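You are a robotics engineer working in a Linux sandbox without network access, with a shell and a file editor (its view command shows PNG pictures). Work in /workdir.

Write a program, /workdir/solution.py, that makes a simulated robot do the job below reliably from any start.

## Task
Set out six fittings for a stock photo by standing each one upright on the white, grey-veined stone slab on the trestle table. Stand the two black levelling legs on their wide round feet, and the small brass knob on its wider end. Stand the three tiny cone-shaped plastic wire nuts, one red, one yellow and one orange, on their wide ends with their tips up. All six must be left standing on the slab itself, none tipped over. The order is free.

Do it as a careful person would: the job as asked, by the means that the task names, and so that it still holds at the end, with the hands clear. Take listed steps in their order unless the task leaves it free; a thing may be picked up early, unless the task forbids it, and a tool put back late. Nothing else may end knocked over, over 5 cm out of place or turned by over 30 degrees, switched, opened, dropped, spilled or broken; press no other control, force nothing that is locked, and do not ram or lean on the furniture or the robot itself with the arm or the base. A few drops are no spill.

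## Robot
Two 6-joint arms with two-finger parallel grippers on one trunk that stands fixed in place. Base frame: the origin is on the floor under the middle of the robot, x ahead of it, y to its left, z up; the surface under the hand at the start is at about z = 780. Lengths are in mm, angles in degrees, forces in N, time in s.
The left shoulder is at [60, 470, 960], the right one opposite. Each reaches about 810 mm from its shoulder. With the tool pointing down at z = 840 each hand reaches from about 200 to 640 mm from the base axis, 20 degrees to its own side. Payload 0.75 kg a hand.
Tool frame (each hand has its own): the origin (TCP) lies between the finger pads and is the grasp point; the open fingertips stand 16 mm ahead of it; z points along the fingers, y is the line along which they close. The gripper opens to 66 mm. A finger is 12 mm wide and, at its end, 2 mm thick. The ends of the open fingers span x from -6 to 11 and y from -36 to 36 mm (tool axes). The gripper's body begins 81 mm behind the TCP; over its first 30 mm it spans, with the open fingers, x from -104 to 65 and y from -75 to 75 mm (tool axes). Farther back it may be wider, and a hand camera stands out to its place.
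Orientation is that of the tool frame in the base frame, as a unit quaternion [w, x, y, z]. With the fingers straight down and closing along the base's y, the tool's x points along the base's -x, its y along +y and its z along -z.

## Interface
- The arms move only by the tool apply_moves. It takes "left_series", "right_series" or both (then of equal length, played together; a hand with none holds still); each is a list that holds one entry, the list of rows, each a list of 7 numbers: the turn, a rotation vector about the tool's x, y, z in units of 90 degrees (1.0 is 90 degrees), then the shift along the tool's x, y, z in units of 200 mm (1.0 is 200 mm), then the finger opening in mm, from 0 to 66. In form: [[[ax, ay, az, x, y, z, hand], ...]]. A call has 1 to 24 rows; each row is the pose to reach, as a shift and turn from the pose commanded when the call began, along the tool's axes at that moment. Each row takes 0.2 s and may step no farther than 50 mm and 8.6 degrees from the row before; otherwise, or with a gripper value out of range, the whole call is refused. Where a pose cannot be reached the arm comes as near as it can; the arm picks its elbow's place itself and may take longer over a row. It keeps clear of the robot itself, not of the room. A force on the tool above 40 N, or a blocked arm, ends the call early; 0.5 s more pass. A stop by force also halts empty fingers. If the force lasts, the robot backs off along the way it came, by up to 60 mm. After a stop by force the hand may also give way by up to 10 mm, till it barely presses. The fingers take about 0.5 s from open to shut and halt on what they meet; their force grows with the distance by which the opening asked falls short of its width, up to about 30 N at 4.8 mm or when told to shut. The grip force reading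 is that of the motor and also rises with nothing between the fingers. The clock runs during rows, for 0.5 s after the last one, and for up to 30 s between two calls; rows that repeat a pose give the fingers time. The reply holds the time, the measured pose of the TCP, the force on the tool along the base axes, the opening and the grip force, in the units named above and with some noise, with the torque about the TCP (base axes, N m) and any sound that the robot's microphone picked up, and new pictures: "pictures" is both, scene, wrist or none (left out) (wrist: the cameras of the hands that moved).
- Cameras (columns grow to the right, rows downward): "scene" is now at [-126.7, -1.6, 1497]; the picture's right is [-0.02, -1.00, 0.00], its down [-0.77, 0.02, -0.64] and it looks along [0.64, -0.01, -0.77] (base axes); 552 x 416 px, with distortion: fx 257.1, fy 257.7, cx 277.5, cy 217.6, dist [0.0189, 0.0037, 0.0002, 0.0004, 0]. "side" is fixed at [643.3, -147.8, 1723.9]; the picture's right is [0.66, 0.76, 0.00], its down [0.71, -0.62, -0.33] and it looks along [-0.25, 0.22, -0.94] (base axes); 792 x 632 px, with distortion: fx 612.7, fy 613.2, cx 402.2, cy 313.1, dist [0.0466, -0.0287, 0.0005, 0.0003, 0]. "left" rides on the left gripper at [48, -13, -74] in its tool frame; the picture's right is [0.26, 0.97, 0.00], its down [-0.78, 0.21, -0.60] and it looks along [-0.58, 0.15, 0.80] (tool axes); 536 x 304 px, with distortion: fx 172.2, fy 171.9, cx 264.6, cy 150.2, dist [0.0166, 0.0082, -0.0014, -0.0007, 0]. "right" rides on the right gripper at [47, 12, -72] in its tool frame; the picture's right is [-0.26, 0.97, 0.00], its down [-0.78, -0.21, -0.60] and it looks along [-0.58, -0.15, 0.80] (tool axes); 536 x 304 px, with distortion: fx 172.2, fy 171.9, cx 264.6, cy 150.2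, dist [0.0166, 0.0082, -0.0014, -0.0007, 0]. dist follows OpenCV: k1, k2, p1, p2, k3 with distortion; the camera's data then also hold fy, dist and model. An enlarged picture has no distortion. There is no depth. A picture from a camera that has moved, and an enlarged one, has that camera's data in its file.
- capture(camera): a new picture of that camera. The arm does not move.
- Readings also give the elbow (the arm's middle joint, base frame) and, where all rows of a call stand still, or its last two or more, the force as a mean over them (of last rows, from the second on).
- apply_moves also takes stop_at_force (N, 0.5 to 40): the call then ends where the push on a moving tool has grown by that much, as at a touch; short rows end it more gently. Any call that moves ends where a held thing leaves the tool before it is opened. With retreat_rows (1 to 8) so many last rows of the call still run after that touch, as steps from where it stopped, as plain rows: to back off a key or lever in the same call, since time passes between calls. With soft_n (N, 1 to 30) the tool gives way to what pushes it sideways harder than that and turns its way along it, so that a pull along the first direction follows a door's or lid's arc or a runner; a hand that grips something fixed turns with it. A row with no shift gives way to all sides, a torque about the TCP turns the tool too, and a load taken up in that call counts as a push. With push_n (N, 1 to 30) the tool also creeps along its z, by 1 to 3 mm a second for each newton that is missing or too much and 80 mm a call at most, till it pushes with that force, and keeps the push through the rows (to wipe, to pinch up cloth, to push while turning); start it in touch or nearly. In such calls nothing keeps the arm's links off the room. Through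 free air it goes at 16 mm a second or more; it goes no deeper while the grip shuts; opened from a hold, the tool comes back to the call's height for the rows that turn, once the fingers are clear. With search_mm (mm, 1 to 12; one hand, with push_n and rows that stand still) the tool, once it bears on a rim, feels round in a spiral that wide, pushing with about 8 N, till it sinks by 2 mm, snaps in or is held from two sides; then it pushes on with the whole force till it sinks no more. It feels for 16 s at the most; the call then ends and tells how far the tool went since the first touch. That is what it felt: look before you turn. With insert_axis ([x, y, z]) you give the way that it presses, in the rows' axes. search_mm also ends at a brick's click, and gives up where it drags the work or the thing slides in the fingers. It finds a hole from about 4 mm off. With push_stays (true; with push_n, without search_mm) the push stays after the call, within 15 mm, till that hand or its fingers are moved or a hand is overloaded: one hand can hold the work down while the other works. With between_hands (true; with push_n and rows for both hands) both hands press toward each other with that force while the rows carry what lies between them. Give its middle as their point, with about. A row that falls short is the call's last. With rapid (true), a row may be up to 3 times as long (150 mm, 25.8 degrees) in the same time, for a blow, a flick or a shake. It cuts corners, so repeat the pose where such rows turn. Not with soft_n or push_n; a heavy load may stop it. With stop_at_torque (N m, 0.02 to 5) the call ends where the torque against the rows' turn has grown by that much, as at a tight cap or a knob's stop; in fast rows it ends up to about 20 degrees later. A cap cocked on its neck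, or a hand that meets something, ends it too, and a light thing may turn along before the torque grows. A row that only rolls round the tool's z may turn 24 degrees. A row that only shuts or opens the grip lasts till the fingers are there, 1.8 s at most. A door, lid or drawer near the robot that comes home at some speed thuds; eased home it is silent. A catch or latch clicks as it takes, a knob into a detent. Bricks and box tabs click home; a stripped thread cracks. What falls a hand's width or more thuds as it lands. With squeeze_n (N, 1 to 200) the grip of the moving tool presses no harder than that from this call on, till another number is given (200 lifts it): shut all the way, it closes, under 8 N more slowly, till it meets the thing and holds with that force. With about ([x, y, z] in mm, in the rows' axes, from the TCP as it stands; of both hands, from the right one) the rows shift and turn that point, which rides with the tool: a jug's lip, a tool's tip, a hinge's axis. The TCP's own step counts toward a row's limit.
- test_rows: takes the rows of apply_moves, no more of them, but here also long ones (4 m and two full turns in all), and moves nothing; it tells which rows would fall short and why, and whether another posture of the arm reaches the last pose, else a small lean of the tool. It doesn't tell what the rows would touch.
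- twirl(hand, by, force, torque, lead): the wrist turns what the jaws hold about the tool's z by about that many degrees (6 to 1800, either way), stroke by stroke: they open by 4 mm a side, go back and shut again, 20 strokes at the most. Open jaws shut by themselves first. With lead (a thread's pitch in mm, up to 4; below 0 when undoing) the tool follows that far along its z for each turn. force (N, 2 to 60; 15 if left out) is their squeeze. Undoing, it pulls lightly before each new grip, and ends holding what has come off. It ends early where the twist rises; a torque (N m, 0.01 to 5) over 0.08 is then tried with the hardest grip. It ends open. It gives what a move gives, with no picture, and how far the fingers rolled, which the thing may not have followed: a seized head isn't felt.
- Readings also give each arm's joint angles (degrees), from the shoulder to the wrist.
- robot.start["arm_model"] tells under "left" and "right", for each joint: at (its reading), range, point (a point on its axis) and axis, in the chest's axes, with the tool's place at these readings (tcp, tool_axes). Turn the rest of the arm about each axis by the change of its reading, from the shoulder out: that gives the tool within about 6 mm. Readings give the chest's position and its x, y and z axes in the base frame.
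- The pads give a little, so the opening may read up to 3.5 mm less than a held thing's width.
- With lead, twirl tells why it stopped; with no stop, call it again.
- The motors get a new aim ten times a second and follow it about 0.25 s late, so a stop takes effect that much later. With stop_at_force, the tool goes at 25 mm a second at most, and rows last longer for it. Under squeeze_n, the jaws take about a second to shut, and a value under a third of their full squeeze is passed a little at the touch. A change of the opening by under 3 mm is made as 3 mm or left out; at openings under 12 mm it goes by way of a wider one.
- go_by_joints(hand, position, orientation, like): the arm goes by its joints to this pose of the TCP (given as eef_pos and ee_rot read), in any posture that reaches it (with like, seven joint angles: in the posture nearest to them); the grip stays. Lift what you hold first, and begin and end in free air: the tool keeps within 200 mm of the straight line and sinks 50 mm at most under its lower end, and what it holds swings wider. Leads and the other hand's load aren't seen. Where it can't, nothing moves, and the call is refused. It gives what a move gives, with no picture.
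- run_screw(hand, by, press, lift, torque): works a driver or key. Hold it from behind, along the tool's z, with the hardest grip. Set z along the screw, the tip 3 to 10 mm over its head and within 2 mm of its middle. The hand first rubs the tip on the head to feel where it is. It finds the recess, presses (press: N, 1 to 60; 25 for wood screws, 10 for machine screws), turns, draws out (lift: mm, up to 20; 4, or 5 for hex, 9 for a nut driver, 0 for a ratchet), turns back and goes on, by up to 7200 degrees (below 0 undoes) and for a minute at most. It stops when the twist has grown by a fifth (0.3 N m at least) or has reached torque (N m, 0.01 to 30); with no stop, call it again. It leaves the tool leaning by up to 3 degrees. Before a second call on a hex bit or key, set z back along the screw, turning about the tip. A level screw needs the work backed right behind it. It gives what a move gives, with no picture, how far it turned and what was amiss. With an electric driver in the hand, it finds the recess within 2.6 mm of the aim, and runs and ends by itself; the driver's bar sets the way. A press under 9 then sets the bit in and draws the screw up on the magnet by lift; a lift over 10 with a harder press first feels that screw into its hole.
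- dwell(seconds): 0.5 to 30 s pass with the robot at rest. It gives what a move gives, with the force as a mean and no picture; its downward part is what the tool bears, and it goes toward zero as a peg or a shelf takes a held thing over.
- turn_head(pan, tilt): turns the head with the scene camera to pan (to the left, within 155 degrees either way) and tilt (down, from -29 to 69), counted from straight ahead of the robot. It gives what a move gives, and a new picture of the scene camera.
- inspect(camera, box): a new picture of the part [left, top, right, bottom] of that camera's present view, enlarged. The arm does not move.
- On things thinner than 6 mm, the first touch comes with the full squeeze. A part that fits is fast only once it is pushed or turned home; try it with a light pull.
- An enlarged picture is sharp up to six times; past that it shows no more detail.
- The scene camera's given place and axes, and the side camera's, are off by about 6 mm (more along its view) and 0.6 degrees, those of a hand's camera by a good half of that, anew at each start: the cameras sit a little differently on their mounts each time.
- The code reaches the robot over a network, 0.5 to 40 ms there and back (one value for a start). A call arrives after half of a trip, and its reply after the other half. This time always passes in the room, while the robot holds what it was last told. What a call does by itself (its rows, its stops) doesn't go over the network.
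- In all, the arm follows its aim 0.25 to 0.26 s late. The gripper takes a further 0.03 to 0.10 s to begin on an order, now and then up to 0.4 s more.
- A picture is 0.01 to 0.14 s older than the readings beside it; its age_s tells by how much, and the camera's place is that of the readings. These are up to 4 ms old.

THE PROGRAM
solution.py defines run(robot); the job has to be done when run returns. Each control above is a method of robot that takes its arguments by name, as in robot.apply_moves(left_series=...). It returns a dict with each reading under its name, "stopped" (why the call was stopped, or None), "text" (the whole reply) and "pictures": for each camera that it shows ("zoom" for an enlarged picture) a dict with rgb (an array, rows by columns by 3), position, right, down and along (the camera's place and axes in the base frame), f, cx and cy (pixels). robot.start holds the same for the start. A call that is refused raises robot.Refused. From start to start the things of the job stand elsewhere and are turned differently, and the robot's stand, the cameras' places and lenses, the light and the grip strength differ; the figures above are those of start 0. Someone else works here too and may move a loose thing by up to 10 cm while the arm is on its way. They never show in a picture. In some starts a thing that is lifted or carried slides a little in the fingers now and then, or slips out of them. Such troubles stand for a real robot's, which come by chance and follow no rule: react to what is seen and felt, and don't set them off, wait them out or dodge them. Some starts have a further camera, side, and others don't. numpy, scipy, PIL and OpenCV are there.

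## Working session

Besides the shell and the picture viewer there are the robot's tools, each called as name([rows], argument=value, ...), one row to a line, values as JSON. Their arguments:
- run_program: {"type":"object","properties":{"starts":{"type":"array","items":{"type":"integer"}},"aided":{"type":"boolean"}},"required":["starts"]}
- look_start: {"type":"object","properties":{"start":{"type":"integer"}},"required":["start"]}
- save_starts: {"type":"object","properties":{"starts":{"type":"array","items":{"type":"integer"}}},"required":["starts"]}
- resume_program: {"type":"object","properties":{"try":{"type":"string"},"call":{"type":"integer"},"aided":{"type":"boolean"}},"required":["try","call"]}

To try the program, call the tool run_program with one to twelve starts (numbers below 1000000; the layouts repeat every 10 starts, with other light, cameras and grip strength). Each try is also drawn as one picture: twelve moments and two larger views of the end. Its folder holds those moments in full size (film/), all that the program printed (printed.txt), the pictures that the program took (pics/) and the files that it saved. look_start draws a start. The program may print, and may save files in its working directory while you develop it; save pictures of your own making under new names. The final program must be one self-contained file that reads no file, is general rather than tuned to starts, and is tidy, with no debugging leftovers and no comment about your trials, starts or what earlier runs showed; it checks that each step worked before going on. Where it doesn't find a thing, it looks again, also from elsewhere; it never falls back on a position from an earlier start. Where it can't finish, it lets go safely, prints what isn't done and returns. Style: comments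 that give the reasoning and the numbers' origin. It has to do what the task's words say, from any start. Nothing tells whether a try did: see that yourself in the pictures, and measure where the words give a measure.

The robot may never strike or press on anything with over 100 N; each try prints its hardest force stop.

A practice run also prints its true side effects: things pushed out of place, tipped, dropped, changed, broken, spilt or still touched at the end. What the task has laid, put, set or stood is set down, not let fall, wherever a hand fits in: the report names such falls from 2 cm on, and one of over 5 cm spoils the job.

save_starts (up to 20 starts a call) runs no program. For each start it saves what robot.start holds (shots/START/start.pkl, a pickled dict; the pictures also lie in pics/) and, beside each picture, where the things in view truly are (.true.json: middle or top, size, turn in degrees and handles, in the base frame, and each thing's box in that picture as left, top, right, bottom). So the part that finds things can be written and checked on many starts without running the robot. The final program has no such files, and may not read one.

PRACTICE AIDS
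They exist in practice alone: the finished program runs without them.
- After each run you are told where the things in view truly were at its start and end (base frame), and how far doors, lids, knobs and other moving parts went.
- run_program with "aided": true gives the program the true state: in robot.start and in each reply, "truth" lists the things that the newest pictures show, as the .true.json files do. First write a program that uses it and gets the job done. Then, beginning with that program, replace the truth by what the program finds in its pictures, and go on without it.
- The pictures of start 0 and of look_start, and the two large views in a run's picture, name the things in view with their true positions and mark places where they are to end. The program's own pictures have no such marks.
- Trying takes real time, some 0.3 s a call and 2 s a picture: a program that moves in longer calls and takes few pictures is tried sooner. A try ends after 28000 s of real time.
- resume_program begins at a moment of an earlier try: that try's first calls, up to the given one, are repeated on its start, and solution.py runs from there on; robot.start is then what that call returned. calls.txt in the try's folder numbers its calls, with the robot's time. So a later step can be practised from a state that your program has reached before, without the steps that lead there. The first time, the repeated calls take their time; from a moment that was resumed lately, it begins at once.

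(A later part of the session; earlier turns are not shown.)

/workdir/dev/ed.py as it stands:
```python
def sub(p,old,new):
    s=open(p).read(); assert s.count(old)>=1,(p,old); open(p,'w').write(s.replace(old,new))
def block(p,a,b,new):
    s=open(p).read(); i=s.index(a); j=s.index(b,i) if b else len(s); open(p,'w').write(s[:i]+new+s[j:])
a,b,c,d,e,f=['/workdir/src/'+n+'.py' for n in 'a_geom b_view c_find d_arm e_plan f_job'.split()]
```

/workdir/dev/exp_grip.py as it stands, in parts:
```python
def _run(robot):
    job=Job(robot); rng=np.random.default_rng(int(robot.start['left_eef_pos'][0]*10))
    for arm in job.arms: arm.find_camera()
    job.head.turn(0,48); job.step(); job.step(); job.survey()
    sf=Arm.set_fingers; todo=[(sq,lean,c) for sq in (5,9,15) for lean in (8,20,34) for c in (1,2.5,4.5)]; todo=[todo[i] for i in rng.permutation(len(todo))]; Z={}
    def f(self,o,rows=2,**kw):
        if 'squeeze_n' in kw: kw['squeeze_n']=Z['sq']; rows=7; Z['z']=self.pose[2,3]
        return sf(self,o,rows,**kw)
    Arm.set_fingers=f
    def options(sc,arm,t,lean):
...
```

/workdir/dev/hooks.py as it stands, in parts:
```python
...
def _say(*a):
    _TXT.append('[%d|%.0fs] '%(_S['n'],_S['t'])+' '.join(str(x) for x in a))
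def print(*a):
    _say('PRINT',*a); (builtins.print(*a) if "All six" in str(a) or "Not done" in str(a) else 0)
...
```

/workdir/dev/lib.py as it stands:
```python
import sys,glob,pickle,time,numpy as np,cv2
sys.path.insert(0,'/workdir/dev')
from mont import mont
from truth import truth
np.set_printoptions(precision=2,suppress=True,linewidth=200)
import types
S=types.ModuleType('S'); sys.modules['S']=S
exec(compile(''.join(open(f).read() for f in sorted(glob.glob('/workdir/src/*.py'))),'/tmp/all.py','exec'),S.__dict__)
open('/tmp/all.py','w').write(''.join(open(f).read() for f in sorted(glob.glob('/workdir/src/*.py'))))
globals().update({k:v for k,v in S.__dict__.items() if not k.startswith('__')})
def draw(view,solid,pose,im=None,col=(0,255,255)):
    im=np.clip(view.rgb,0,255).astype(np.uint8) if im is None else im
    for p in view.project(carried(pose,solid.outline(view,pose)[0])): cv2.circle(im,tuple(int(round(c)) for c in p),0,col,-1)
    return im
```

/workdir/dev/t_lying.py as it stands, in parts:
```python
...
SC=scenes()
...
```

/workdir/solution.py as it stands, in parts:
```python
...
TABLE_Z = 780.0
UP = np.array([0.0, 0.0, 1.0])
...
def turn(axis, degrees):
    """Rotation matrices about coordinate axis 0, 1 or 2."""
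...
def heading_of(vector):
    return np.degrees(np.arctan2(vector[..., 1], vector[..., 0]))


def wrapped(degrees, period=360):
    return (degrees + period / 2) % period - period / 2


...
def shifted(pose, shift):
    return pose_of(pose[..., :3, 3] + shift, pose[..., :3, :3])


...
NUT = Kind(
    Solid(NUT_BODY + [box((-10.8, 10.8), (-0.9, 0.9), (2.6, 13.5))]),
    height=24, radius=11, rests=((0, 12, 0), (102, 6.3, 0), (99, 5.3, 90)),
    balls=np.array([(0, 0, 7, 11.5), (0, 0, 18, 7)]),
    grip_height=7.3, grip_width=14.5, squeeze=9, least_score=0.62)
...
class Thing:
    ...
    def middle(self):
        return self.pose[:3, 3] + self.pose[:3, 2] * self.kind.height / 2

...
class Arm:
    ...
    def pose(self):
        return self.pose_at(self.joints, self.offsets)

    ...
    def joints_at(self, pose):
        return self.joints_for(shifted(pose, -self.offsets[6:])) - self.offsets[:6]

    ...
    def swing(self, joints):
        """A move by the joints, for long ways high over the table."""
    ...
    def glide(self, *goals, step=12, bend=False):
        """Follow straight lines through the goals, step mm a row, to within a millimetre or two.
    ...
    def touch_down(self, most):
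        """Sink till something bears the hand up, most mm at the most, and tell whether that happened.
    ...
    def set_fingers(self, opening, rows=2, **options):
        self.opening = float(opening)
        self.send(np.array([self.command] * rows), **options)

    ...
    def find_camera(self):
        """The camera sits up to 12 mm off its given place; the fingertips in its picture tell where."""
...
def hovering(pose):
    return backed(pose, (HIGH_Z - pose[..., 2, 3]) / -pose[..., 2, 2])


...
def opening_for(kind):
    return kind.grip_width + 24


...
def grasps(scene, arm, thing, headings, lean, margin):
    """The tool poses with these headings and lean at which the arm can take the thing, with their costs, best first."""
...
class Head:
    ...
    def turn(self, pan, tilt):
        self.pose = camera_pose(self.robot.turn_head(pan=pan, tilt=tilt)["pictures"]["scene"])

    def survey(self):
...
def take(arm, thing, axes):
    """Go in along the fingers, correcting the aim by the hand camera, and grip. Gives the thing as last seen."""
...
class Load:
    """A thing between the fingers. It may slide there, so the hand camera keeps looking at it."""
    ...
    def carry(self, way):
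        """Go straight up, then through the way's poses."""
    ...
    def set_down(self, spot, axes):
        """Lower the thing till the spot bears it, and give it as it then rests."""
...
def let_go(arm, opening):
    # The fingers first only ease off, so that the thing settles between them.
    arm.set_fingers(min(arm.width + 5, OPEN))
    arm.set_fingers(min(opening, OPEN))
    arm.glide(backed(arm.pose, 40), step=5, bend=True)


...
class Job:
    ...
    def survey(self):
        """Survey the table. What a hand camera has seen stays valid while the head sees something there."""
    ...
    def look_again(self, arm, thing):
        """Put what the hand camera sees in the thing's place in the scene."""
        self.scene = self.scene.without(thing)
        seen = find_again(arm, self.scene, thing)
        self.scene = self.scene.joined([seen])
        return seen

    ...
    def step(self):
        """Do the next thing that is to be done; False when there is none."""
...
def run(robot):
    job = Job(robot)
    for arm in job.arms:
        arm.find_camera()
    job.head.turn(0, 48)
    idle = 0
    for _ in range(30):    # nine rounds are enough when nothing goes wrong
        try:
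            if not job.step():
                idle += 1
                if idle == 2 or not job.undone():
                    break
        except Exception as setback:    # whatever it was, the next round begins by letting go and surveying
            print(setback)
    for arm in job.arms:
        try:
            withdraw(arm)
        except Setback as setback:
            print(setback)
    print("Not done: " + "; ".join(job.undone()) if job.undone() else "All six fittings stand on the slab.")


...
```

```bash
cd /workdir && grep -A14 "MOVE yellow" runs/024_start129/log.txt | cut -c1-190; grep -A12 "MOVE brass" runs/024_start102/log.txt | cut -c1-190 | head -14; cat dev/stats.py
```

```text
[93|88s] MOVE yellow wire nut left lean 24/24 from [434.0, -16.0] to [521.0, 191.0, 800.0] q [58.0, 55.0, 55.0, -24.0, 56.0, 51.0] [32.0, 35.0, 90.0, -4.0, 33.0, -4.0] way 2
[95|92s]   follow [-0.2, -0.4, -0.1] 0.99 miss [1.8, 1.2, 51.8] z 778.9 wing -3
[97|95s]   follow [0.3, -0.5, -0.4] 0.98 miss [0.3, 1.2, 17.4] z 778.6 wing -3
[99|96s]   follow [0.2, 0.2, -0.1] 0.98 miss [1.4, 0.7, 0.8] z 778.6 wing -3
[101|98s]   follow [-0.4, 0.1, -0.2] 0.98 miss [-0.2, -0.3, 14.8] z 778.6 wing -4
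[103|100s]   follow [0.4, -0.1, 0.2] 0.98 miss [-0.5, 1.4, 0.2] z 778.8 wing -4
[104|103s] STOPPED stopped in row 5 (left hand): the held thing left the tool; the commanded pose is now the measured one
[105|104s] PRINT stopped in row 5 (left hand): the held thing left the tool; the commanded pose is now the measured one
[115|110s] SURVEY slab [567.0, 153.0] ora(351,-85)0.96 lev*(541,110)0.95 yel(447,-12)0.93 lev(330,487)0.93 red(320,179)0.92 bra(400,-111)0.88
[117|121s]   fingers 51 -> 50.5 0.1
[118|121s]   again lev raw [0.4, -0.8, 0.8] [0.1, -0.4, 0.8] 0.94 tilt 0.2 head -74 
[118|121s] MOVE levelling leg left lean 8/8 from [331.0, 487.0] to [542.0, 261.0, 800.0] q [-3.0, -2.0, 139.0, 1.0, 37.0, -28.0] [24.0, 37.0, 72.0, -1.0, 64.0, -26.0] way 2
[120|124s]   follow [-0.1, -0.3, 0.5] 0.95 miss [1.2, -1.1, 50.3] z 781.4 wing -72
[122|126s]   follow [-0.2, 0.2, 0.2] 0.94 miss [1.5, -0.7, 16.2] z 781.5 wing -72
[124|128s]   follow [-0.1, -0.4, 0.1] 0.94 miss [1.6, -0.4, 0.2] z 781.5 wing -73
--
[221|229s] MOVE yellow wire nut right lean 31/31 from [452.0, -13.0] to [506.0, 25.0, 800.0] q [57.0, 52.0, 64.0, -35.0, 55.0, 76.0] [47.0, 54.0, 54.0, -1.0, 44.0, -2.0] way 2
[223|233s]   follow [1.5, -0.8, 0.4] 0.98 miss [-0.0, -2.1, 51.4] z 776.9 wing -29
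[225|236s]   follow [0.8, -0.2, -0.3] 0.97 miss [-0.5, -1.5, 17.1] z 777.1 wing -29
[227|237s]   follow [0.4, -0.2, -0.3] 0.97 miss [0.5, -0.9, 0.8] z 776.8 wing -29
[228|241s]   fingers 0 -> 17.8 7.4
[229|242s] STOPPED stopped in row 4 (right hand): the held thing left the tool; the commanded pose is now the measured one
[230|243s] PRINT stopped in row 4 (right hand): the held thing left the tool; the commanded pose is now the measured one
[240|249s] SURVEY slab [567.0, 153.0] ora(351,-85)0.95 lev*(541,110)0.95 lev*(542,261)0.95 yel(455,-11)0.93 red*(597,191)0.89 bra(400,-110)0.88
[242|258s]   fingers 42 -> 41.8 0.1
[243|258s]   again bra raw [2.6, -0.5, 0.3] [1.4, -0.6, 0.6] 0.94 tilt 0.5 head -14 
[243|258s] MOVE brass knob right lean 38/38 from [402.0, -112.0] to [543.0, 15.0, 800.0] q [31.0, 43.0, 80.0, 41.0, 71.0, -117.0] [44.0, 54.0, 54.0, -0.0, 38.0, -3.0] way 2
[245|262s]   follow [0.8, -0.5, -0.1] 0.94 miss [-0.6, 0.6, 50.6] z 780.5 wing -31
[247|265s]   follow [0.1, 0.4, -0.3] 0.93 miss [0.1, 1.1, 16.8] z 780.3 wing -32
[249|266s]   follow [-0.1, 0.1, -0.1] 0.94 miss [-0.6, 1.8, 0.3] z 780.2 wing -32
[250|269s]   fingers 0 -> 16.7 15.3
--
[333|361s] MOVE yellow wire nut right lean 45/45 from [456.0, -11.0] to [505.0, 55.0, 800.0] q [62.0, 57.0, 59.0, -52.0, 63.0, 97.0] [49.0, 54.0, 62.0, 1.0, 23.0, -4.0] way 2
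[335|366s]   follow [0.7, -1.4, -0.1] 0.95 miss [-0.9, -2.7, 50.6] z 778.5 wing 0
[337|369s]   follow [0.6, -0.2, 0.2] 0.95 miss [-0.1, -0.8, 17.7] z 778.8 wing 0
[339|371s]   follow [0.6, -0.5, -0.5] 0.94 miss [-0.4, -2.4, 1.1] z 778.3 wing -1
[341|372s]   follow [-0.7, 0.3, -0.1] 0.95 miss [0.2, 1.6, 14.0] z 778.4 wing -1
[343|374s]   follow [0.6, -0.3, -0.1] 0.94 miss [0.0, 0.3, 0.8] z 778.4 wing 0
[344|377s]   fingers 0 -> 16.1 7.4
[346|380s]   hold w 16.1 0.92 grip [0.2, -0.3, 1.7] tilt 4.1 low 816.6 F [-0.7, -0.6, -1.7] 
[348|384s]   hold w 16.1 0.94 grip [2.1, -0.3, -2.2] tilt 3.6 low 819.6 F [-6.3, -6.8, -1.7] 
[357|392s]   touch True z 819.5
[358|392s]   hold w 15.5 0.92 grip [2.1, -0.1, -0.2] tilt 1.2 low 799.1 F [8.5, 11.3, -1.8] 
[360|394s]   fingers 20 -> 20.5 0.1
[361|396s]   fingers 38 -> 38.5 0.0
[364|401s]   again yel raw [-2.0, -0.9, 0.3] [-2.0, -0.9, 0.3] 0.94 tilt 0.4 head -11 
[373|404s] SURVEY slab [568.0, 153.0] lev*(541,110)0.95 lev*(542,261)0.95 ora*(520,176)0.90 red*(597,191)0.89 yel*(502,55)0.84 bra*(542,14)0.82
[235|236s] MOVE brass knob right lean 45/45 from [463.0, -220.0] to [588.0, 3.0, 800.0] q [49.0, 43.0, 84.0, -44.0, 74.0, 126.0] [42.0, 53.0, 60.0, 1.0, 21.0, -3.0] way 2
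[237|241s]   follow [-1.6, 0.1, -0.7] 0.82 miss [-0.0, -3.2, 49.5] z 779.0 wing -31
[239|243s]   follow [-0.0, -0.0, -0.1] 0.72 miss [-2.0, -1.9, 16.4] z 779.0 wing -31
[241|245s]   follow [-0.2, 0.1, -0.1] 0.72 miss [-0.6, -0.8, 0.3] z 778.9 wing -31
[242|248s]   fingers 0 -> 16.8 16.1
[243|251s] STOPPED stopped in row 9 (right hand): the held thing left the tool; the commanded pose is now the measured one
[244|251s] PRINT stopped in row 9 (right hand): the held thing left the tool; the commanded pose is now the measured one
[254|257s] SURVEY slab [645.0, 65.0] lev*(600,80)0.94 lev*(649,173)0.92 ora(340,-46)0.91 red*(580,207)0.91 bra(464,-213)0.87 yel-LYING101(604,-62)0.88
[256|264s]   fingers 38 -> 38.2 0.1
[257|264s]   again ora raw [3.3, 0.7, 0.7] [1.8, 0.8, 0.9] 0.98 tilt 0.2 head -108 
[259|267s]   fingers 38 -> 38.2 0.0
[260|267s]   again ora raw [-0.2, -0.8, -0.3] [-0.7, -0.7, -0.3] 0.97 tilt 0.3 head -95 
[260|267s] MOVE orange wire nut left lean 16/16 from [342.0, -46.0] to [583.0, 132.0, 800.0] q [62.0, 47.0, 68.0, -1.0, 49.0, 15.0] [32.0, 52.0, 54.0, 3.0, 57.0, 2.0] way 2
--
import re,glob,sys,numpy as np
for kind in ('leg','knob','nut'):
    att=[];miss=[];W=[];low=[];wing=[];slide=[]
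    for f in sorted(sum((glob.glob(f'/workdir/runs/{a}*/log.txt') for a in sys.argv[1:]),[])):
        for blk in open(f).read().split('MOVE ')[1:]:
            if kind not in blk.split(' lean')[0]: continue
            pre=blk.split('fingers 0 ->')
            if len(pre)<2 or 'PRINT' in pre[0]: continue
            fo=re.findall(r'miss (\[.*?\]) z ([\d.]+) wing (-?\d+)',pre[0]); att.append((len(fo)-1)//2); miss.append(eval(fo[-1][0])); wing.append(90-abs(int(fo[-1][2]))); W.append(float(pre[1].split()[0]))
            h=re.findall(r'hold w ([\d.]+) ([-\d.]+) grip (\[.*?\]) tilt ([\d.]+) low ([\d.]+)',blk)
            if len(h)>=3: low.append(float(h[-1][4])); slide.append([np.linalg.norm(eval(h[-1][2])),float(h[-1][3]),min(float(x[1]) for x in h)])
    p=lambda x:np.percentile(x,[0,10,50,90,100],axis=0).round(1).T.tolist()
    print(kind,len(att),'attempts',np.bincount(att),'miss',p(np.linalg.norm(miss,axis=1)),'w',p(W),'\n   low',p(low),'slide,tilt,score',p(slide),'wing',p(wing) if kind=='nut' else '')
```

```bash
cd /workdir && grep -B1 -A22 "MOVE yellow" runs/024_start102/log.txt | cut -c1-190 | head -50; cat > dev/t_wing4.py <<'EOF'
import re,glob,sys,numpy as np
R=[]
for f in sorted(sum((glob.glob(f'/workdir/runs/{a}*/log.txt') for a in sys.argv[1:]),[])):
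    txt=open(f).read()
    for pre,blk in zip(txt.split('MOVE '),txt.split('MOVE ')[1:]):
        if 'nut' not in blk.split(' lean')[0]: continue
        tilt=float(re.findall(r'again .*? tilt ([\d.]+)',pre)[-1])
        if tilt>15: continue
        blk=blk.split('SURVEY')[0]
        fo=re.findall(r'miss (\[.*?\]) z ([\d.]+) wing (-?\d+)',blk.split('fingers 0 ->')[0])
        if not fo or 'no longer' in blk or 'get round' in blk or 'DROP' in blk: continue
        g=re.findall(r'fingers 0 -> ([\d.]+) ([\d.]+)',blk); left='left the tool' in blk or 'slipped out' in blk or 'missed' in blk
        ag=re.findall(r'again .*? tilt ([\d.]+)',blk); h=re.findall(r'hold w .*? tilt ([\d.]+)',blk)
        R.append((90-abs(int(fo[-1][2])),f.split('/')[-2],blk.split()[0],g[0] if g else None,'LEFT' if left else '','FELL' if ag and float(ag[0])>15 else '',h[-1:] ))
for r in sorted(R,key=lambda r:r[0]):
    if r[0]>14 or r[4] or r[5]: print(*r)
print(len(R),sum(r[0]<=14 for r in R))
EOF
python3 dev/t_wing4.py 013 014 015 016 017 018 019 020 021 024
```

```text
[196|191s]   again yel raw [0.8, -0.4, -0.7] [0.8, -0.3, -0.6] 0.98 tilt 0.1 head -107 
[196|191s] MOVE yellow wire nut right lean 31/31 from [558.0, -186.0] to [598.0, -63.0, 800.0] q [40.0, 51.0, 65.0, -34.0, 63.0, 94.0] [37.0, 54.0, 55.0, 1.0, 40.0, -3.0] way 2
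[198|194s]   follow [-1.9, -0.2, -0.6] 0.98 miss [0.9, -2.4, 49.6] z 778.9 wing 88
[200|197s]   follow [-0.6, -0.0, -0.5] 0.97 miss [0.2, -1.8, 16.4] z 778.6 wing 85
[202|199s]   follow [-0.0, -0.4, -0.2] 0.95 miss [-1.3, -0.7, -0.6] z 778.4 wing 87
[203|202s]   fingers 0 -> 11.8 10.2
[205|205s]   hold w 11.8 0.92 grip [-1.0, 0.6, -0.2] tilt 0.9 low 818.6 F [4.0, 4.0, -0.8] 
[207|210s]   hold w 11.7 0.89 grip [-1.8, -0.2, -0.6] tilt 2.2 low 819.5 F [-4.7, -4.2, 0.6] 
[216|217s]   touch True z 818.3
[217|217s]   hold w 11.7 0.91 grip [-1.5, -0.2, -0.4] tilt 1.6 low 799.0 F [3.7, 3.4, -2.2] 
[219|219s]   fingers 17 -> 16.7 0.1
[220|220s]   fingers 38 -> 38.7 0.1
[223|225s]   again yel raw [0.2, 0.9, 1.2] [0.2, 0.9, 1.2] 0.93 tilt 0.2 head 79 
[232|228s] SURVEY slab [645.0, 65.0] lev*(600,80)0.94 lev*(649,173)0.92 ora(340,-46)0.91 red*(579,206)0.90 bra(461,-218)0.88 yel-LYING101(604,-63)0.88
[234|236s]   fingers 42 -> 41.7 0.1
[235|236s]   again bra raw [1.5, -1.7, 0.4] [1.2, -1.7, -0.1] 0.89 tilt 0.3 head 67 
[235|236s] MOVE brass knob right lean 45/45 from [463.0, -220.0] to [588.0, 3.0, 800.0] q [49.0, 43.0, 84.0, -44.0, 74.0, 126.0] [42.0, 53.0, 60.0, 1.0, 21.0, -3.0] way 2
[237|241s]   follow [-1.6, 0.1, -0.7] 0.82 miss [-0.0, -3.2, 49.5] z 779.0 wing -31
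[239|243s]   follow [-0.0, -0.0, -0.1] 0.72 miss [-2.0, -1.9, 16.4] z 779.0 wing -31
[241|245s]   follow [-0.2, 0.1, -0.1] 0.72 miss [-0.6, -0.8, 0.3] z 778.9 wing -31
[242|248s]   fingers 0 -> 16.8 16.1
[243|251s] STOPPED stopped in row 9 (right hand): the held thing left the tool; the commanded pose is now the measured one
[244|251s] PRINT stopped in row 9 (right hand): the held thing left the tool; the commanded pose is now the measured one
[254|257s] SURVEY slab [645.0, 65.0] lev*(600,80)0.94 lev*(649,173)0.92 ora(340,-46)0.91 red*(580,207)0.91 bra(464,-213)0.87 yel-LYING101(604,-62)0.88
8 020_start118 yellow ('10.8', '9.3') LEFT  []
15 021_start123 orange ('11.9', '8.9')   ['0.7']
18 018_start103 orange ('11.4', '9.7')   ['0.9']
18 024_start122 red ('11.9', '10.3')   ['0.4']
19 024_start102 red ('11.4', '11.1')   ['5.0']
20 021_start122 red ('11.6', '10.1')   ['3.3']
24 021_start126 orange ('12.2', '9.2')   ['1.0']
61 024_start129 yellow ('17.8', '7.4') LEFT  []
65 021_start129 yellow ('16.9', '7.3')   ['2.2']
86 018_start109 yellow ('15.6', '7.4')   ['0.8']
86 019_start116 red ('15.9', '8.6')   ['1.6']
86 020_start110 red ('15.6', '7.3') LEFT  []
86 024_start129 yellow None LEFT  []
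87 021_start123 yellow ('16.6', '6.0')   ['4.1']
87 021_start129 yellow None LEFT  []
88 021_start120 orange ('15.1', '6.8')   ['0.3']
89 018_start100 orange ('15.6', '8.4')   ['0.9']
89 020_start110 red ('15.9', '6.3') LEFT  []
90 024_start129 yellow ('16.1', '7.4')   ['1.2']
81 63
```

```bash
cd /workdir && cat dev/exp_grip.py | head -60; cat > dev/exp_slant.py <<'EOF'

# ======== experiment: grips at a slant to the wings ========
def _exp(robot):
    job=Job(robot)
    for arm in job.arms: arm.find_camera()
    job.head.turn(0,48); job.step(); job.step(); rng=np.random.default_rng(int(robot.start['left_eef_pos'][0]*10))
    n=0
    for rnd in range(14):
        job.survey(); opts=[]
        for t in job.scene.things:
            if t.kind is NUT and t.upright:
                for arm in job.arms:
                    g=grasps(job.scene,arm,replace(t,close=False),heading_of(t.middle-arm.shoulder)+np.arange(-90,91,10),24,10)
                    if len(g)>8: opts.append((arm,t,g))
        if not opts: return
        arm,t,g=opts[rng.integers(len(opts))]
        try:
            arm.swing(arm.joints_at(hovering(g[0][1]))); arm.set_fingers(opening_for(NUT)); t=job.look_again(arm,t)
            for k in range(4):
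                want=rng.choice(_SL)*rng.choice([-1,1]); lean=rng.choice([16,24,31,38])
                H=heading_of(t.pose[:3,0])+want+np.array([0,180]); H=H[abs(wrapped(H-heading_of(t.middle-arm.shoulder)))<=90]
                g=grasps(job.scene,arm,t,H,lean,10)
                if not g or n>=30: continue
                P=g[0][1]; arm.swing(arm.joints_at(hovering(P))); t=job.look_again(arm,t); p0=t.middle; n+=1; res='?'; sl=-1; w=0
                try:
                    old=t; t=take(arm,t,P[:3,:3]); w=arm.width
                    load=Load(arm,t); h=load.carry([shifted(arm.pose,30*UP),shifted(arm.pose,[15,0,30]),shifted(arm.pose,30*UP)])
                    load.set_down(np.r_[p0[:2],TABLE_Z],P[:3,:3]); res='ok tilt %.0f'%h.tilt
                    let_go(arm,opening_for(NUT))
                except Setback as e:
                    res='FAIL '+str(e)[-70:-40]; t=old
                    if arm.holding: arm.touch_down(90); let_go(arm,arm.width+24)
                    arm.set_fingers(opening_for(NUT))
                arm.glide(hovering(arm.pose),bend=True)
                sl=abs(wrapped(heading_of(P[:3,2])-heading_of(old.pose[:3,0]),180)); _say('TRIAL slant %.0f lean %d w %.1f'%(sl,lean,w),res)
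                t=job.look_again(arm,[o for o in job.scene.things if o.name==t.name][0]); _say('AFTER moved %.0f tilt %.0f'%(np.linalg.norm(t.middle-p0),t.tilt))
                if not t.upright: break
        except Setback as e: _say('AFTER lost',e)
_run=_exp
_SL=[28,35,42,50,58,68,80,90]
EOF
cat src/*.py dev/hooks.py dev/exp_slant.py > solution.py; python3 -c "import solution"
```

```text
def _run(robot):
    job=Job(robot); rng=np.random.default_rng(int(robot.start['left_eef_pos'][0]*10))
    for arm in job.arms: arm.find_camera()
    job.head.turn(0,48); job.step(); job.step(); job.survey()
    sf=Arm.set_fingers; todo=[(sq,lean,c) for sq in (5,9,15) for lean in (8,20,34) for c in (1,2.5,4.5)]; todo=[todo[i] for i in rng.permutation(len(todo))]; Z={}
    def f(self,o,rows=2,**kw):
        if 'squeeze_n' in kw: kw['squeeze_n']=Z['sq']; rows=7; Z['z']=self.pose[2,3]
        return sf(self,o,rows,**kw)
    Arm.set_fingers=f
    def options(sc,arm,t,lean):
        H=float(heading_of(t.middle-arm.shoulder)); return grasps(sc,arm,t,H+np.arange(-80,81,10),lean,5)
    cands=sorted((-sum(bool(options(job.scene,a,t,l)) for l in (8,20,34))+rng.random()*.5,k,i) for k,t in enumerate(job.scene.things) if t.kind is NUT and t.middle[0]>335 for i,a in enumerate(job.arms))
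    dead=set()
    for _,k,i in cands[:4]:
        if k in dead or not todo: continue
        t=job.scene.things[k]; arm=job.arms[i]; sc=job.scene.without(t); job.park(); side=arm.side
        try:
            g=(options(sc,arm,t,20) or options(sc,arm,t,8) or options(sc,arm,t,34))[0][1]; arm.swing(arm.joints_at(hovering(g))); arm.set_fingers(38); t=find_again(arm,sc,t)
        except (Setback,IndexError): continue
        for item in list(todo):
            sq,lean,c=item; Z['sq']=sq; gh=c+5.05*np.sin(np.radians(lean))+3*np.cos(np.radians(lean)); object.__setattr__(NUT,'grip_height',gh); wing=0
            o=options(sc,arm,t,lean)
            if not o: continue
            todo.remove(item); tag='EXP sq %d lean %d c %.1f'%item
            try:
                ax=o[rng.integers(min(len(o),4))][1][:3,:3]
                arm.glide(backed(grasp_pose(t,ax),60)); t=follow(arm,replace(t,surveyed=None)); t=take(arm,t,ax); w0=arm.width; F=arm.reply[side+'_gripper_force']
                hold=np.linalg.inv(arm.pose)@t.pose; g=np.array([[0,0,gh]]); g0=carried(hold,g)[0]; wing=wrapped(heading_of(t.pose[:3,0])-heading_of(arm.pose[:3,1]),180)
                p=arm.pose; tag+=' wing %d rise %.1f w %.1f F %.1f at %s'%(wing,p[2,3]-Z['z'],w0,F,_r(g0-PINCH))
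                arm.glide(shifted(p,14*UP),step=4); sf(arm,0,15); hold=check_hold(arm,t.name,hold); g2=carried(hold,g)[0]
                _say(tag,'w2',arm.width,'carry',_r(g2-g0),'tilt',_tilt(arm.pose@hold))
                arm.glide(shifted(p,-2*UP),step=4); t=Thing(t.name,arm.pose@hold); let_go(arm,38); t=find_again(arm,sc,t)
            except Setback as s:
                _say(tag,'FAIL',str(s)[:50])
                try:
                    if arm.holding: arm.touch_down(60); let_go(arm,38)
                    else: arm.glide(backed(arm.pose,50)); arm.set_fingers(38)
                    t=find_again(arm,sc,t)
                except Setback: dead.add(k); break
            if not t.upright or t.middle[0]<330: dead.add(k); break
```

run_program(starts=[100,103,106,109], aided=true)

```text
start 100: the program ran to its end; ended at 26 s after 37 calls; force stops 0; side effects: none; picture: runs/025_start100/film.png
truly, at the start (base frame, mm): levelling leg middle [432.0, 266.0, 825.0], turned 84.0 degrees; quartz sample slab middle [613.0, 82.0, 790.0], turned -83.0 degrees; levelling leg middle [638.0, 380.0, 825.0], turned -98.0 degrees; brass cabinet knob middle [525.0, -192.0, 794.0], turned -102.0 degrees; red wire nut middle [463.0, 133.0, 792.0], turned 146.0 degrees; yellow wire nut middle [435.0, 20.0, 792.0], turned -162.0 degrees; orange wire nut middle [427.0, -58.0, 792.0], turned 23.0 degrees
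truly, at the end (base frame, mm): levelling leg middle [432.0, 266.0, 825.0], turned 84.0 degrees; quartz sample slab middle [613.0, 82.0, 790.0], turned -83.0 degrees; levelling leg middle [638.0, 380.0, 825.0], turned -98.0 degrees; brass cabinet knob middle [525.0, -192.0, 794.0], turned -102.0 degrees; red wire nut middle [463.0, 133.0, 792.0], turned 146.0 degrees; yellow wire nut middle [435.0, 20.0, 792.0], turned -162.0 degrees; orange wire nut middle [427.0, -58.0, 792.0], turned 23.0 degrees; magazine slide middle [390.0, 569.0, 816.0], slid to 0.0 (shut 0.0, open 125.0); magazine catch middle [324.0, 581.0, 816.0], turned to -0.0 degrees (shut 0.0, open 90.0); air hose coupler middle [348.0, 700.0, 854.0], turned -90.0 degrees; air coupler lock sleeve middle [348.0, 700.0, 853.0], turned to 0.0 degrees (shut 0.0, open 60.0); safety nose middle [519.0, 536.0, 810.0], slid to -0.0 (shut 0.0, open 6.0); nailer magazine middle [409.0, 569.0, 795.0], slid to -0.0 (shut 0.0, open 0.0); nailer trigger middle [466.0, 660.0, 809.0], slid to -0.0 (shut 0.0, open 6.0); brad nailer middle [439.0, 638.0, 808.0], turned -90.0 degrees
truly, parts that move: magazine slide slides from 0 (shut) to 125 (open) mm: 0 at the start, 0 to 0 on the way, 0 at the end; magazine catch turns from 0 (shut) to 90 (open) degrees: -0 at the start, -0 to -0 on the way, -0 at the end; safety nose slides from 0 (shut) to 6 (open) mm: -0 at the start, -0 to -0 on the way, -0 at the end; air coupler lock sleeve turns from 0 (shut) to 60 (open) degrees: 0 at the start, 0 to 0 on the way, 0 at the end; nailer magazine slides from 0 (shut) to 0 (open) mm: -0 at the start, -0 to -0 on the way, -0 at the end; nailer trigger slides from 0 (shut) to 6 (open) mm: -0 at the start, -0 to -0 on the way,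 -0 at the end

start 103: the program ran to its end; ended at 23 s after 37 calls; force stops 0; side effects: none; picture: runs/025_start103/film.png
truly, at the start (base frame, mm): levelling leg middle [434.0, 77.0, 825.0], turned 59.0 degrees; quartz sample slab middle [663.0, 97.0, 790.0], turned 92.0 degrees; levelling leg middle [419.0, 275.0, 825.0], turned 160.0 degrees; brass cabinet knob middle [563.0, -219.0, 794.0], turned 3.0 degrees; red wire nut middle [325.0, 38.0, 792.0], turned -16.0 degrees; yellow wire nut middle [438.0, -120.0, 792.0], turned 13.0 degrees; orange wire nut middle [324.0, -103.0, 792.0], turned -116.0 degrees
truly, at the end (base frame, mm): levelling leg middle [434.0, 77.0, 825.0], turned 59.0 degrees; quartz sample slab middle [663.0, 97.0, 790.0], turned 92.0 degrees; levelling leg middle [419.0, 275.0, 825.0], turned 160.0 degrees; brass cabinet knob middle [563.0, -219.0, 794.0], turned 3.0 degrees; red wire nut middle [325.0, 38.0, 792.0], turned -16.0 degrees; yellow wire nut middle [438.0, -120.0, 792.0], turned 13.0 degrees; orange wire nut middle [324.0, -103.0, 792.0], turned -116.0 degrees; magazine slide middle [390.0, 569.0, 816.0], slid to 0.0 (shut 0.0, open 125.0); strip of brads middle [419.0, 570.0, 810.0], turned 90.0 degrees; magazine catch middle [324.0, 581.0, 816.0], turned to -0.0 degrees (shut 0.0, open 90.0); air hose coupler middle [348.0, 700.0, 854.0], turned -90.0 degrees; air coupler lock sleeve middle [348.0, 700.0, 853.0], turned to 0.0 degrees (shut 0.0, open 60.0); nailer magazine middle [410.0, 569.0, 795.0], slid to -0.0 (shut 0.0, open 0.0); nailer trigger middle [466.0, 660.0, 809.0], slid to -0.0 (shut 0.0, open 6.0); brad nailer middle [439.0, 638.0, 808.0], turned -90.0 degrees
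truly, parts that move: magazine slide slides from 0 (shut) to 125 (open) mm: 0 at the start, 0 to 0 on the way, 0 at the end; magazine catch turns from 0 (shut) to 90 (open) degrees: -0 at the start, -0 to -0 on the way, -0 at the end; air coupler lock sleeve turns from 0 (shut) to 60 (open) degrees: 0 at the start, 0 to 0 on the way, 0 at the end; nailer magazine slides from 0 (shut) to 0 (open) mm: -0 at the start, -0 to -0 on the way, -0 at the end; nailer trigger slides from 0 (shut) to 6 (open) mm: -0 at the start, -0 to -0 on the way, -0 at the end; safety nose slides from 0 (shut) to 6 (open) mm: -0 at the start, -0 to -0 on the way, -0 at the end

start 106: the program ran to its end; ended at 23 s after 37 calls; force stops 0; side effects: none; picture: runs/025_start106/film.png
truly, at the start (base frame, mm): levelling leg middle [438.0, 57.0, 825.0], turned -155.0 degrees; quartz sample slab middle [640.0, 64.0, 790.0], turned 90.0 degrees; levelling leg middle [421.0, 347.0, 825.0], turned 160.0 degrees; brass cabinet knob middle [645.0, -202.0, 794.0], turned -70.0 degrees; red wire nut middle [470.0, -62.0, 792.0], turned -30.0 degrees; yellow wire nut middle [393.0, -181.0, 792.0], turned -48.0 degrees; orange wire nut middle [504.0, -12.0, 792.0], turned 12.0 degrees
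truly, at the end (base frame, mm): levelling leg middle [438.0, 57.0, 825.0], turned -155.0 degrees; quartz sample slab middle [640.0, 64.0, 790.0], turned 90.0 degrees; levelling leg middle [421.0, 347.0, 825.0], turned 160.0 degrees; brass cabinet knob middle [645.0, -202.0, 794.0], turned -70.0 degrees; red wire nut middle [470.0, -62.0, 792.0], turned -30.0 degrees; yellow wire nut middle [393.0, -181.0, 792.0], turned -48.0 degrees; orange wire nut middle [504.0, -12.0, 792.0], turned 12.0 degrees; magazine slide middle [390.0, 619.0, 816.0], slid to 0.0 (shut 0.0, open 125.0); strip of brads middle [419.0, 620.0, 810.0], turned 90.0 degrees; safety nose middle [519.0, 586.0, 810.0], slid to -0.0 (shut 0.0, open 6.0); magazine catch middle [324.0, 631.0, 816.0], turned to -0.0 degrees (shut 0.0, open 90.0); nailer magazine middle [410.0, 619.0, 795.0], slid to -0.0 (shut 0.0, open 0.0); air hose coupler middle [348.0, 750.0, 854.0], turned -90.0 degrees; air coupler lock sleeve middle [348.0, 750.0, 853.0], turned to 0.0 degrees (shut 0.0, open 60.0); nailer trigger middle [466.0, 710.0, 809.0], slid to -0.0 (shut 0.0, open 6.0); brad nailer middle [439.0, 688.0, 808.0], turned -90.0 degrees
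truly, parts that move: magazine slide slides from 0 (shut) to 125 (open) mm: 0 at the start, 0 to 0 on the way, 0 at the end; safety nose slides from 0 (shut) to 6 (open) mm: -0 at the start, -0 to -0 on the way, -0 at the end; magazine catch turns from 0 (shut) to 90 (open) degrees: -0 at the start, -0 to -0 on the way, -0 at the end; nailer magazine slides from 0 (shut) to 0 (open) mm: -0 at the start, -0 to -0 on the way, -0 at the end; air coupler lock sleeve turns from 0 (shut) to 60 (open) degrees: 0 at the start, 0 to 0 on the way, 0 at the end; nailer trigger slides from 0 (shut) to 6 (open) mm: -0 at the start, -0 to -0 on the way, -0 at the end

start 109: the program ran to its end; ended at 24 s after 37 calls; force stops 0; side effects: none; picture: runs/025_start109/film.png
truly, at the start (base frame, mm): levelling leg middle [410.0, 333.0, 825.0], turned 145.0 degrees; quartz sample slab middle [573.0, 150.0, 790.0], turned 90.0 degrees; levelling leg middle [336.0, 485.0, 825.0], turned 174.0 degrees; brass cabinet knob middle [404.0, -115.0, 794.0], turned 179.0 degrees; red wire nut middle [325.0, 176.0, 792.0], turned -108.0 degrees; yellow wire nut middle [438.0, -20.0, 792.0], turned 74.0 degrees; orange wire nut middle [356.0, -90.0, 792.0], turned -83.0 degrees
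truly, at the end (base frame, mm): levelling leg middle [410.0, 333.0, 825.0], turned 145.0 degrees; quartz sample slab middle [573.0, 150.0, 790.0], turned 90.0 degrees; levelling leg middle [336.0, 485.0, 825.0], turned 174.0 degrees; brass cabinet knob middle [404.0, -115.0, 794.0], turned 179.0 degrees; red wire nut middle [325.0, 176.0, 792.0], turned -108.0 degrees; yellow wire nut middle [438.0, -20.0, 792.0], turned 74.0 degrees; orange wire nut middle [356.0, -90.0, 792.0], turned -83.0 degrees; magazine slide middle [389.0, 619.0, 816.0], slid to 0.0 (shut 0.0, open 125.0); safety nose middle [519.0, 586.0, 810.0], slid to -0.0 (shut 0.0, open 6.0); magazine catch middle [324.0, 631.0, 816.0], turned to -0.0 degrees (shut 0.0, open 90.0); nailer magazine middle [409.0, 619.0, 795.0], slid to -0.0 (shut 0.0, open 0.0); air hose coupler middle [348.0, 750.0, 854.0], turned -90.0 degrees; air coupler lock sleeve middle [348.0, 750.0, 853.0], turned to 0.0 degrees (shut 0.0, open 60.0); nailer trigger middle [466.0, 710.0, 809.0], slid to -0.0 (shut 0.0, open 6.0); brad nailer middle [439.0, 688.0, 808.0], turned -90.0 degrees; spare strip of brads middle [633.0, 450.0, 782.0], turned -180.0 degrees
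truly, parts that move: magazine slide slides from 0 (shut) to 125 (open) mm: 0 at the start, 0 to 0 on the way, 0 at the end; safety nose slides from 0 (shut) to 6 (open) mm: -0 at the start, -0 to -0 on the way, -0 at the end; magazine catch turns from 0 (shut) to 90 (open) degrees: -0 at the start, -0 to -0 on the way, -0 at the end; nailer magazine slides from 0 (shut) to 0 (open) mm: -0 at the start, -0 to -0 on the way, -0 at the end; air coupler lock sleeve turns from 0 (shut) to 60 (open) degrees: 0 at the start, 0 to 0 on the way, 0 at the end; nailer trigger slides from 0 (shut) to 6 (open) mm: -0 at the start, -0 to -0 on the way, -0 at the end
```

```bash
cd /workdir && PYTHONPATH=dev python3 - <<'EOF'
from ed import *
p='/workdir/dev/exp_slant.py'
sub(p,'if len(g)>8: opts.append((arm,t,g))','if len(g)>=4 and t.middle[0]>320: opts.append((arm,t,g))')
block(p,'                want=rng.choice','                P=g[0][1]; arm.swing','''                for _ in range(30):
                    want=rng.choice(_SL)*rng.choice([-1,1]); lean=rng.choice([16,24,31,38])
                    H=heading_of(t.pose[:3,0])+want+np.array([0,180]); H=H[abs(wrapped(H-heading_of(t.middle-arm.shoulder)))<=90]
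                    g=grasps(job.scene,arm,t,H,lean,10)
                    if g: break
                if not g or n>=36: continue
''')
EOF
cat src/*.py dev/hooks.py dev/exp_slant.py > solution.py; python3 -c "import solution"
```

```text
(no output)
```

run_program(starts=[103,109,101], aided=true)

```text
start 103: the program ran to its end; ended at 21 s after 37 calls; force stops 0; side effects: none; picture: runs/026_start103/film.png
truly, at the start (base frame, mm): levelling leg middle [434.0, 77.0, 825.0], turned 59.0 degrees; quartz sample slab middle [663.0, 97.0, 790.0], turned 92.0 degrees; levelling leg middle [419.0, 275.0, 825.0], turned 160.0 degrees; brass cabinet knob middle [563.0, -219.0, 794.0], turned 3.0 degrees; red wire nut middle [325.0, 38.0, 792.0], turned -16.0 degrees; yellow wire nut middle [438.0, -120.0, 792.0], turned 13.0 degrees; orange wire nut middle [324.0, -103.0, 792.0], turned -116.0 degrees
truly, at the end (base frame, mm): levelling leg middle [434.0, 77.0, 825.0], turned 59.0 degrees; quartz sample slab middle [663.0, 97.0, 790.0], turned 92.0 degrees; levelling leg middle [419.0, 275.0, 825.0], turned 160.0 degrees; brass cabinet knob middle [563.0, -219.0, 794.0], turned 3.0 degrees; red wire nut middle [325.0, 38.0, 792.0], turned -16.0 degrees; yellow wire nut middle [438.0, -120.0, 792.0], turned 13.0 degrees; orange wire nut middle [324.0, -103.0, 792.0], turned -116.0 degrees; magazine slide middle [390.0, 569.0, 816.0], slid to 0.0 (shut 0.0, open 125.0); strip of brads middle [419.0, 570.0, 810.0], turned 90.0 degrees; magazine catch middle [324.0, 581.0, 816.0], turned to -0.0 degrees (shut 0.0, open 90.0); air hose coupler middle [348.0, 700.0, 854.0], turned -90.0 degrees; air coupler lock sleeve middle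 [348.0, 700.0, 853.0], turned to 0.0 degrees (shut 0.0, open 60.0); nailer magazine middle [410.0, 569.0, 795.0], slid to -0.0 (shut 0.0, open 0.0); nailer trigger middle [466.0, 660.0, 809.0], slid to -0.0 (shut 0.0, open 6.0); brad nailer middle [439.0, 638.0, 808.0], turned -90.0 degrees
truly, parts that move: magazine slide slides from 0 (shut) to 125 (open) mm: 0 at the start, 0 to 0 on the way, 0 at the end; magazine catch turns from 0 (shut) to 90 (open) degrees: -0 at the start, -0 to -0 on the way, -0 at the end; air coupler lock sleeve turns from 0 (shut) to 60 (open) degrees: 0 at the start, 0 to 0 on the way, 0 at the end; nailer magazine slides from 0 (shut) to 0 (open) mm: -0 at the start, -0 to -0 on the way, -0 at the end; nailer trigger slides from 0 (shut) to 6 (open) mm: -0 at the start, -0 to -0 on the way, -0 at the end; safety nose slides from 0 (shut) to 6 (open) mm: -0 at the start, -0 to -0 on the way, -0 at the end

start 109: the program ran to its end; ended at 23 s after 37 calls; force stops 0; side effects: none; picture: runs/026_start109/film.png
truly, at the start (base frame, mm): levelling leg middle [410.0, 333.0, 825.0], turned 145.0 degrees; quartz sample slab middle [573.0, 150.0, 790.0], turned 90.0 degrees; levelling leg middle [336.0, 485.0, 825.0], turned 174.0 degrees; brass cabinet knob middle [404.0, -115.0, 794.0], turned 179.0 degrees; red wire nut middle [325.0, 176.0, 792.0], turned -108.0 degrees; yellow wire nut middle [438.0, -20.0, 792.0], turned 74.0 degrees; orange wire nut middle [356.0, -90.0, 792.0], turned -83.0 degrees
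truly, at the end (base frame, mm): levelling leg middle [410.0, 333.0, 825.0], turned 145.0 degrees; quartz sample slab middle [573.0, 150.0, 790.0], turned 90.0 degrees; levelling leg middle [336.0, 485.0, 825.0], turned 174.0 degrees; brass cabinet knob middle [404.0, -115.0, 794.0], turned 179.0 degrees; red wire nut middle [325.0, 176.0, 792.0], turned -108.0 degrees; yellow wire nut middle [438.0, -20.0, 792.0], turned 74.0 degrees; orange wire nut middle [356.0, -90.0, 792.0], turned -83.0 degrees; magazine slide middle [389.0, 619.0, 816.0], slid to 0.0 (shut 0.0, open 125.0); safety nose middle [519.0, 586.0, 810.0], slid to -0.0 (shut 0.0, open 6.0); magazine catch middle [324.0, 631.0, 816.0], turned to -0.0 degrees (shut 0.0, open 90.0); nailer magazine middle [409.0, 619.0, 795.0], slid to -0.0 (shut 0.0, open 0.0); air hose coupler middle [348.0, 750.0, 854.0], turned -90.0 degrees; air coupler lock sleeve middle [348.0, 750.0, 853.0], turned to 0.0 degrees (shut 0.0, open 60.0); nailer trigger middle [466.0, 710.0, 809.0], slid to -0.0 (shut 0.0, open 6.0); brad nailer middle [439.0, 688.0, 808.0], turned -90.0 degrees; spare strip of brads middle [633.0, 450.0, 782.0], turned -180.0 degrees
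truly, parts that move: magazine slide slides from 0 (shut) to 125 (open) mm: 0 at the start, 0 to 0 on the way, 0 at the end; safety nose slides from 0 (shut) to 6 (open) mm: -0 at the start, -0 to -0 on the way, -0 at the end; magazine catch turns from 0 (shut) to 90 (open) degrees: -0 at the start, -0 to -0 on the way, -0 at the end; nailer magazine slides from 0 (shut) to 0 (open) mm: -0 at the start, -0 to -0 on the way, -0 at the end; air coupler lock sleeve turns from 0 (shut) to 60 (open) degrees: 0 at the start, 0 to 0 on the way, 0 at the end; nailer trigger slides from 0 (shut) to 6 (open) mm: -0 at the start, -0 to -0 on the way, -0 at the end

start 101: the program ran to its end; ended at 23 s after 37 calls; force stops 0; side effects: none; picture: runs/026_start101/film.png
truly, at the start (base frame, mm): levelling leg middle [341.0, 26.0, 825.0], turned -173.0 degrees; quartz sample slab middle [577.0, 62.0, 790.0], turned 89.0 degrees; levelling leg middle [369.0, 323.0, 825.0], turned 177.0 degrees; brass cabinet knob middle [436.0, -55.0, 794.0], turned 159.0 degrees; red wire nut middle [418.0, 73.0, 792.0], turned 20.0 degrees; yellow wire nut middle [340.0, -115.0, 792.0], turned -130.0 degrees; orange wire nut middle [384.0, -179.0, 792.0], turned -46.0 degrees; magazine slide middle [390.0, 519.0, 816.0], slid to 0.0 (shut 0.0, open 125.0); magazine catch middle [324.0, 531.0, 816.0], turned to -0.0 degrees (shut 0.0, open 90.0); nailer magazine middle [410.0, 519.0, 795.0], slid to -0.0 (shut 0.0, open 0.0)
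truly, at the end (base frame, mm): levelling leg middle [341.0, 26.0, 825.0], turned -173.0 degrees; quartz sample slab middle [577.0, 62.0, 790.0], turned 89.0 degrees; levelling leg middle [369.0, 323.0, 825.0], turned 177.0 degrees; brass cabinet knob middle [436.0, -55.0, 794.0], turned 159.0 degrees; red wire nut middle [418.0, 73.0, 792.0], turned 20.0 degrees; yellow wire nut middle [340.0, -115.0, 792.0], turned -130.0 degrees; orange wire nut middle [384.0, -179.0, 792.0], turned -46.0 degrees; air hose coupler middle [348.0, 650.0, 854.0], turned -90.0 degrees; air coupler lock sleeve middle [348.0, 650.0, 853.0], turned to 0.0 degrees (shut 0.0, open 60.0); magazine slide middle [390.0, 519.0, 816.0], slid to 0.0 (shut 0.0, open 125.0); magazine catch middle [324.0, 531.0, 816.0], turned to -0.0 degrees (shut 0.0, open 90.0); nailer trigger middle [466.0, 610.0, 809.0], slid to -0.0 (shut 0.0, open 6.0); nailer magazine middle [410.0, 519.0, 795.0], slid to -0.0 (shut 0.0, open 0.0); brad nailer middle [439.0, 588.0, 808.0], turned -90.0 degrees; safety nose middle [519.0, 486.0, 810.0], slid to -0.0 (shut 0.0, open 6.0); spare strip of brads middle [634.0, 350.0, 782.0], turned -180.0 degrees
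truly, parts that move: magazine slide slides from 0 (shut) to 125 (open) mm: 0 at the start, 0 to 0 on the way, 0 at the end; magazine catch turns from 0 (shut) to 90 (open) degrees: -0 at the start, -0 to -0 on the way, -0 at the end; nailer magazine slides from 0 (shut) to 0 (open) mm: -0 at the start, -0 to -0 on the way, -0 at the end; air coupler lock sleeve turns from 0 (shut) to 60 (open) degrees: 0 at the start, 0 to 0 on the way, 0 at the end; nailer trigger slides from 0 (shut) to 6 (open) mm: -0 at the start, -0 to -0 on the way, -0 at the end; safety nose slides from 0 (shut) to 6 (open) mm: -0 at the start, -0 to -0 on the way, -0 at the end
```

```bash
cd /workdir && cat runs/026_start101/log.txt | cut -c1-200; cat > dev/t_tmp.py <<'EOF'
from t_lying import *
for s in range(10):
    sc=SC[s][0]
    print(s,[(t.name[:3],[[len(grasps(sc,arm,t,heading_of(t.middle-arm.shoulder)+np.arange(-90,91,10),l,10)) for l in (16,24,38)] for arm in arms]) for t in sc.things if t.kind is NUT])
EOF
cd dev; python3 t_tmp.py; grep -n "len(g)" exp_slant.py
```

```text
[13|5s] SURVEY slab [580.0, 60.0] ora(384,-178)0.95 yel(341,-113)0.94 bra(438,-55)0.93 red(420,72)0.93 lev(343,26)0.93 lev(373,323)0.93
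[16|12s] ALIGN left [-0.1, 0.1, 0.0, 0.9, 0.1, 0.5, 3.1, -0.4, -0.2] mount [-0.0, 0.3, 0.7] 0.87
[25|14s] SURVEY slab [580.0, 60.0] ora(384,-178)0.95 yel(341,-113)0.94 bra(438,-55)0.93 lev(343,26)0.93 lev(373,322)0.93 red(420,72)0.92
[28|21s] ALIGN right [-0.2, 0.1, 0.1, 1.4, -0.1, 1.4, 1.4, -0.6, -0.3] mount [-3.5, -0.2, 1.8] 0.99
[37|23s] SURVEY slab [580.0, 60.0] ora(384,-178)0.96 bra(438,-55)0.93 yel(341,-113)0.93 red(420,72)0.93 lev(343,26)0.93 lev(373,323)0.93
0 [('yel', [[15, 15, 15], [11, 13, 13]]), ('red', [[19, 17, 8], [0, 0, 0]]), ('ora', [[3, 9, 11], [19, 19, 14]])]
1 [('ora', [[0, 0, 0], [19, 19, 16]]), ('yel', [[0, 9, 8], [19, 19, 16]]), ('red', [[10, 10, 7], [0, 0, 1]])]
2 [('red', [[5, 6, 5], [0, 0, 0]]), ('yel', [[0, 0, 0], [15, 15, 13]]), ('ora', [[15, 15, 15], [19, 19, 16]])]
3 [('red', [[19, 19, 10], [17, 17, 15]]), ('yel', [[0, 0, 5], [19, 19, 16]]), ('ora', [[9, 11, 13], [19, 19, 16]])]
4 [('ora', [[13, 15, 13], [17, 17, 16]]), ('yel', [[0, 3, 9], [19, 19, 16]])]
5 [('ora', [[19, 19, 15], [15, 15, 11]]), ('yel', [[19, 19, 7], [17, 17, 10]]), ('red', [[19, 19, 13], [0, 0, 0]])]
6 [('ora', [[0, 1, 0], [2, 2, 4]]), ('yel', [[0, 0, 0], [19, 19, 16]]), ('red', [[0, 3, 1], [17, 17, 13]])]
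7 [('ora', [[19, 19, 16], [13, 13, 15]]), ('red', [[19, 16, 7], [0, 0, 7]]), ('yel', [[0, 0, 0], [19, 19, 16]])]
8 [('ora', [[0, 0, 3], [19, 19, 16]]), ('red', [[0, 0, 0], [19, 19, 16]]), ('yel', [[0, 0, 0], [12, 12, 9]])]
9 [('ora', [[7, 10, 11], [14, 13, 10]]), ('yel', [[4, 6, 7], [8, 8, 8]]), ('red', [[19, 19, 16], [0, 0, 7]])]
14:                    if len(g)>=4 and t.middle[0]>320: opts.append((arm,t,g))
```

```bash
cd /workdir && sed -i 's/replace(t,close=False)/t/; s/len(g)>=4 and/len(g)>=13 and/' dev/exp_slant.py && cat src/*.py dev/hooks.py dev/exp_slant.py > solution.py; python3 -c "import solution"
```

```text
(no output)
```

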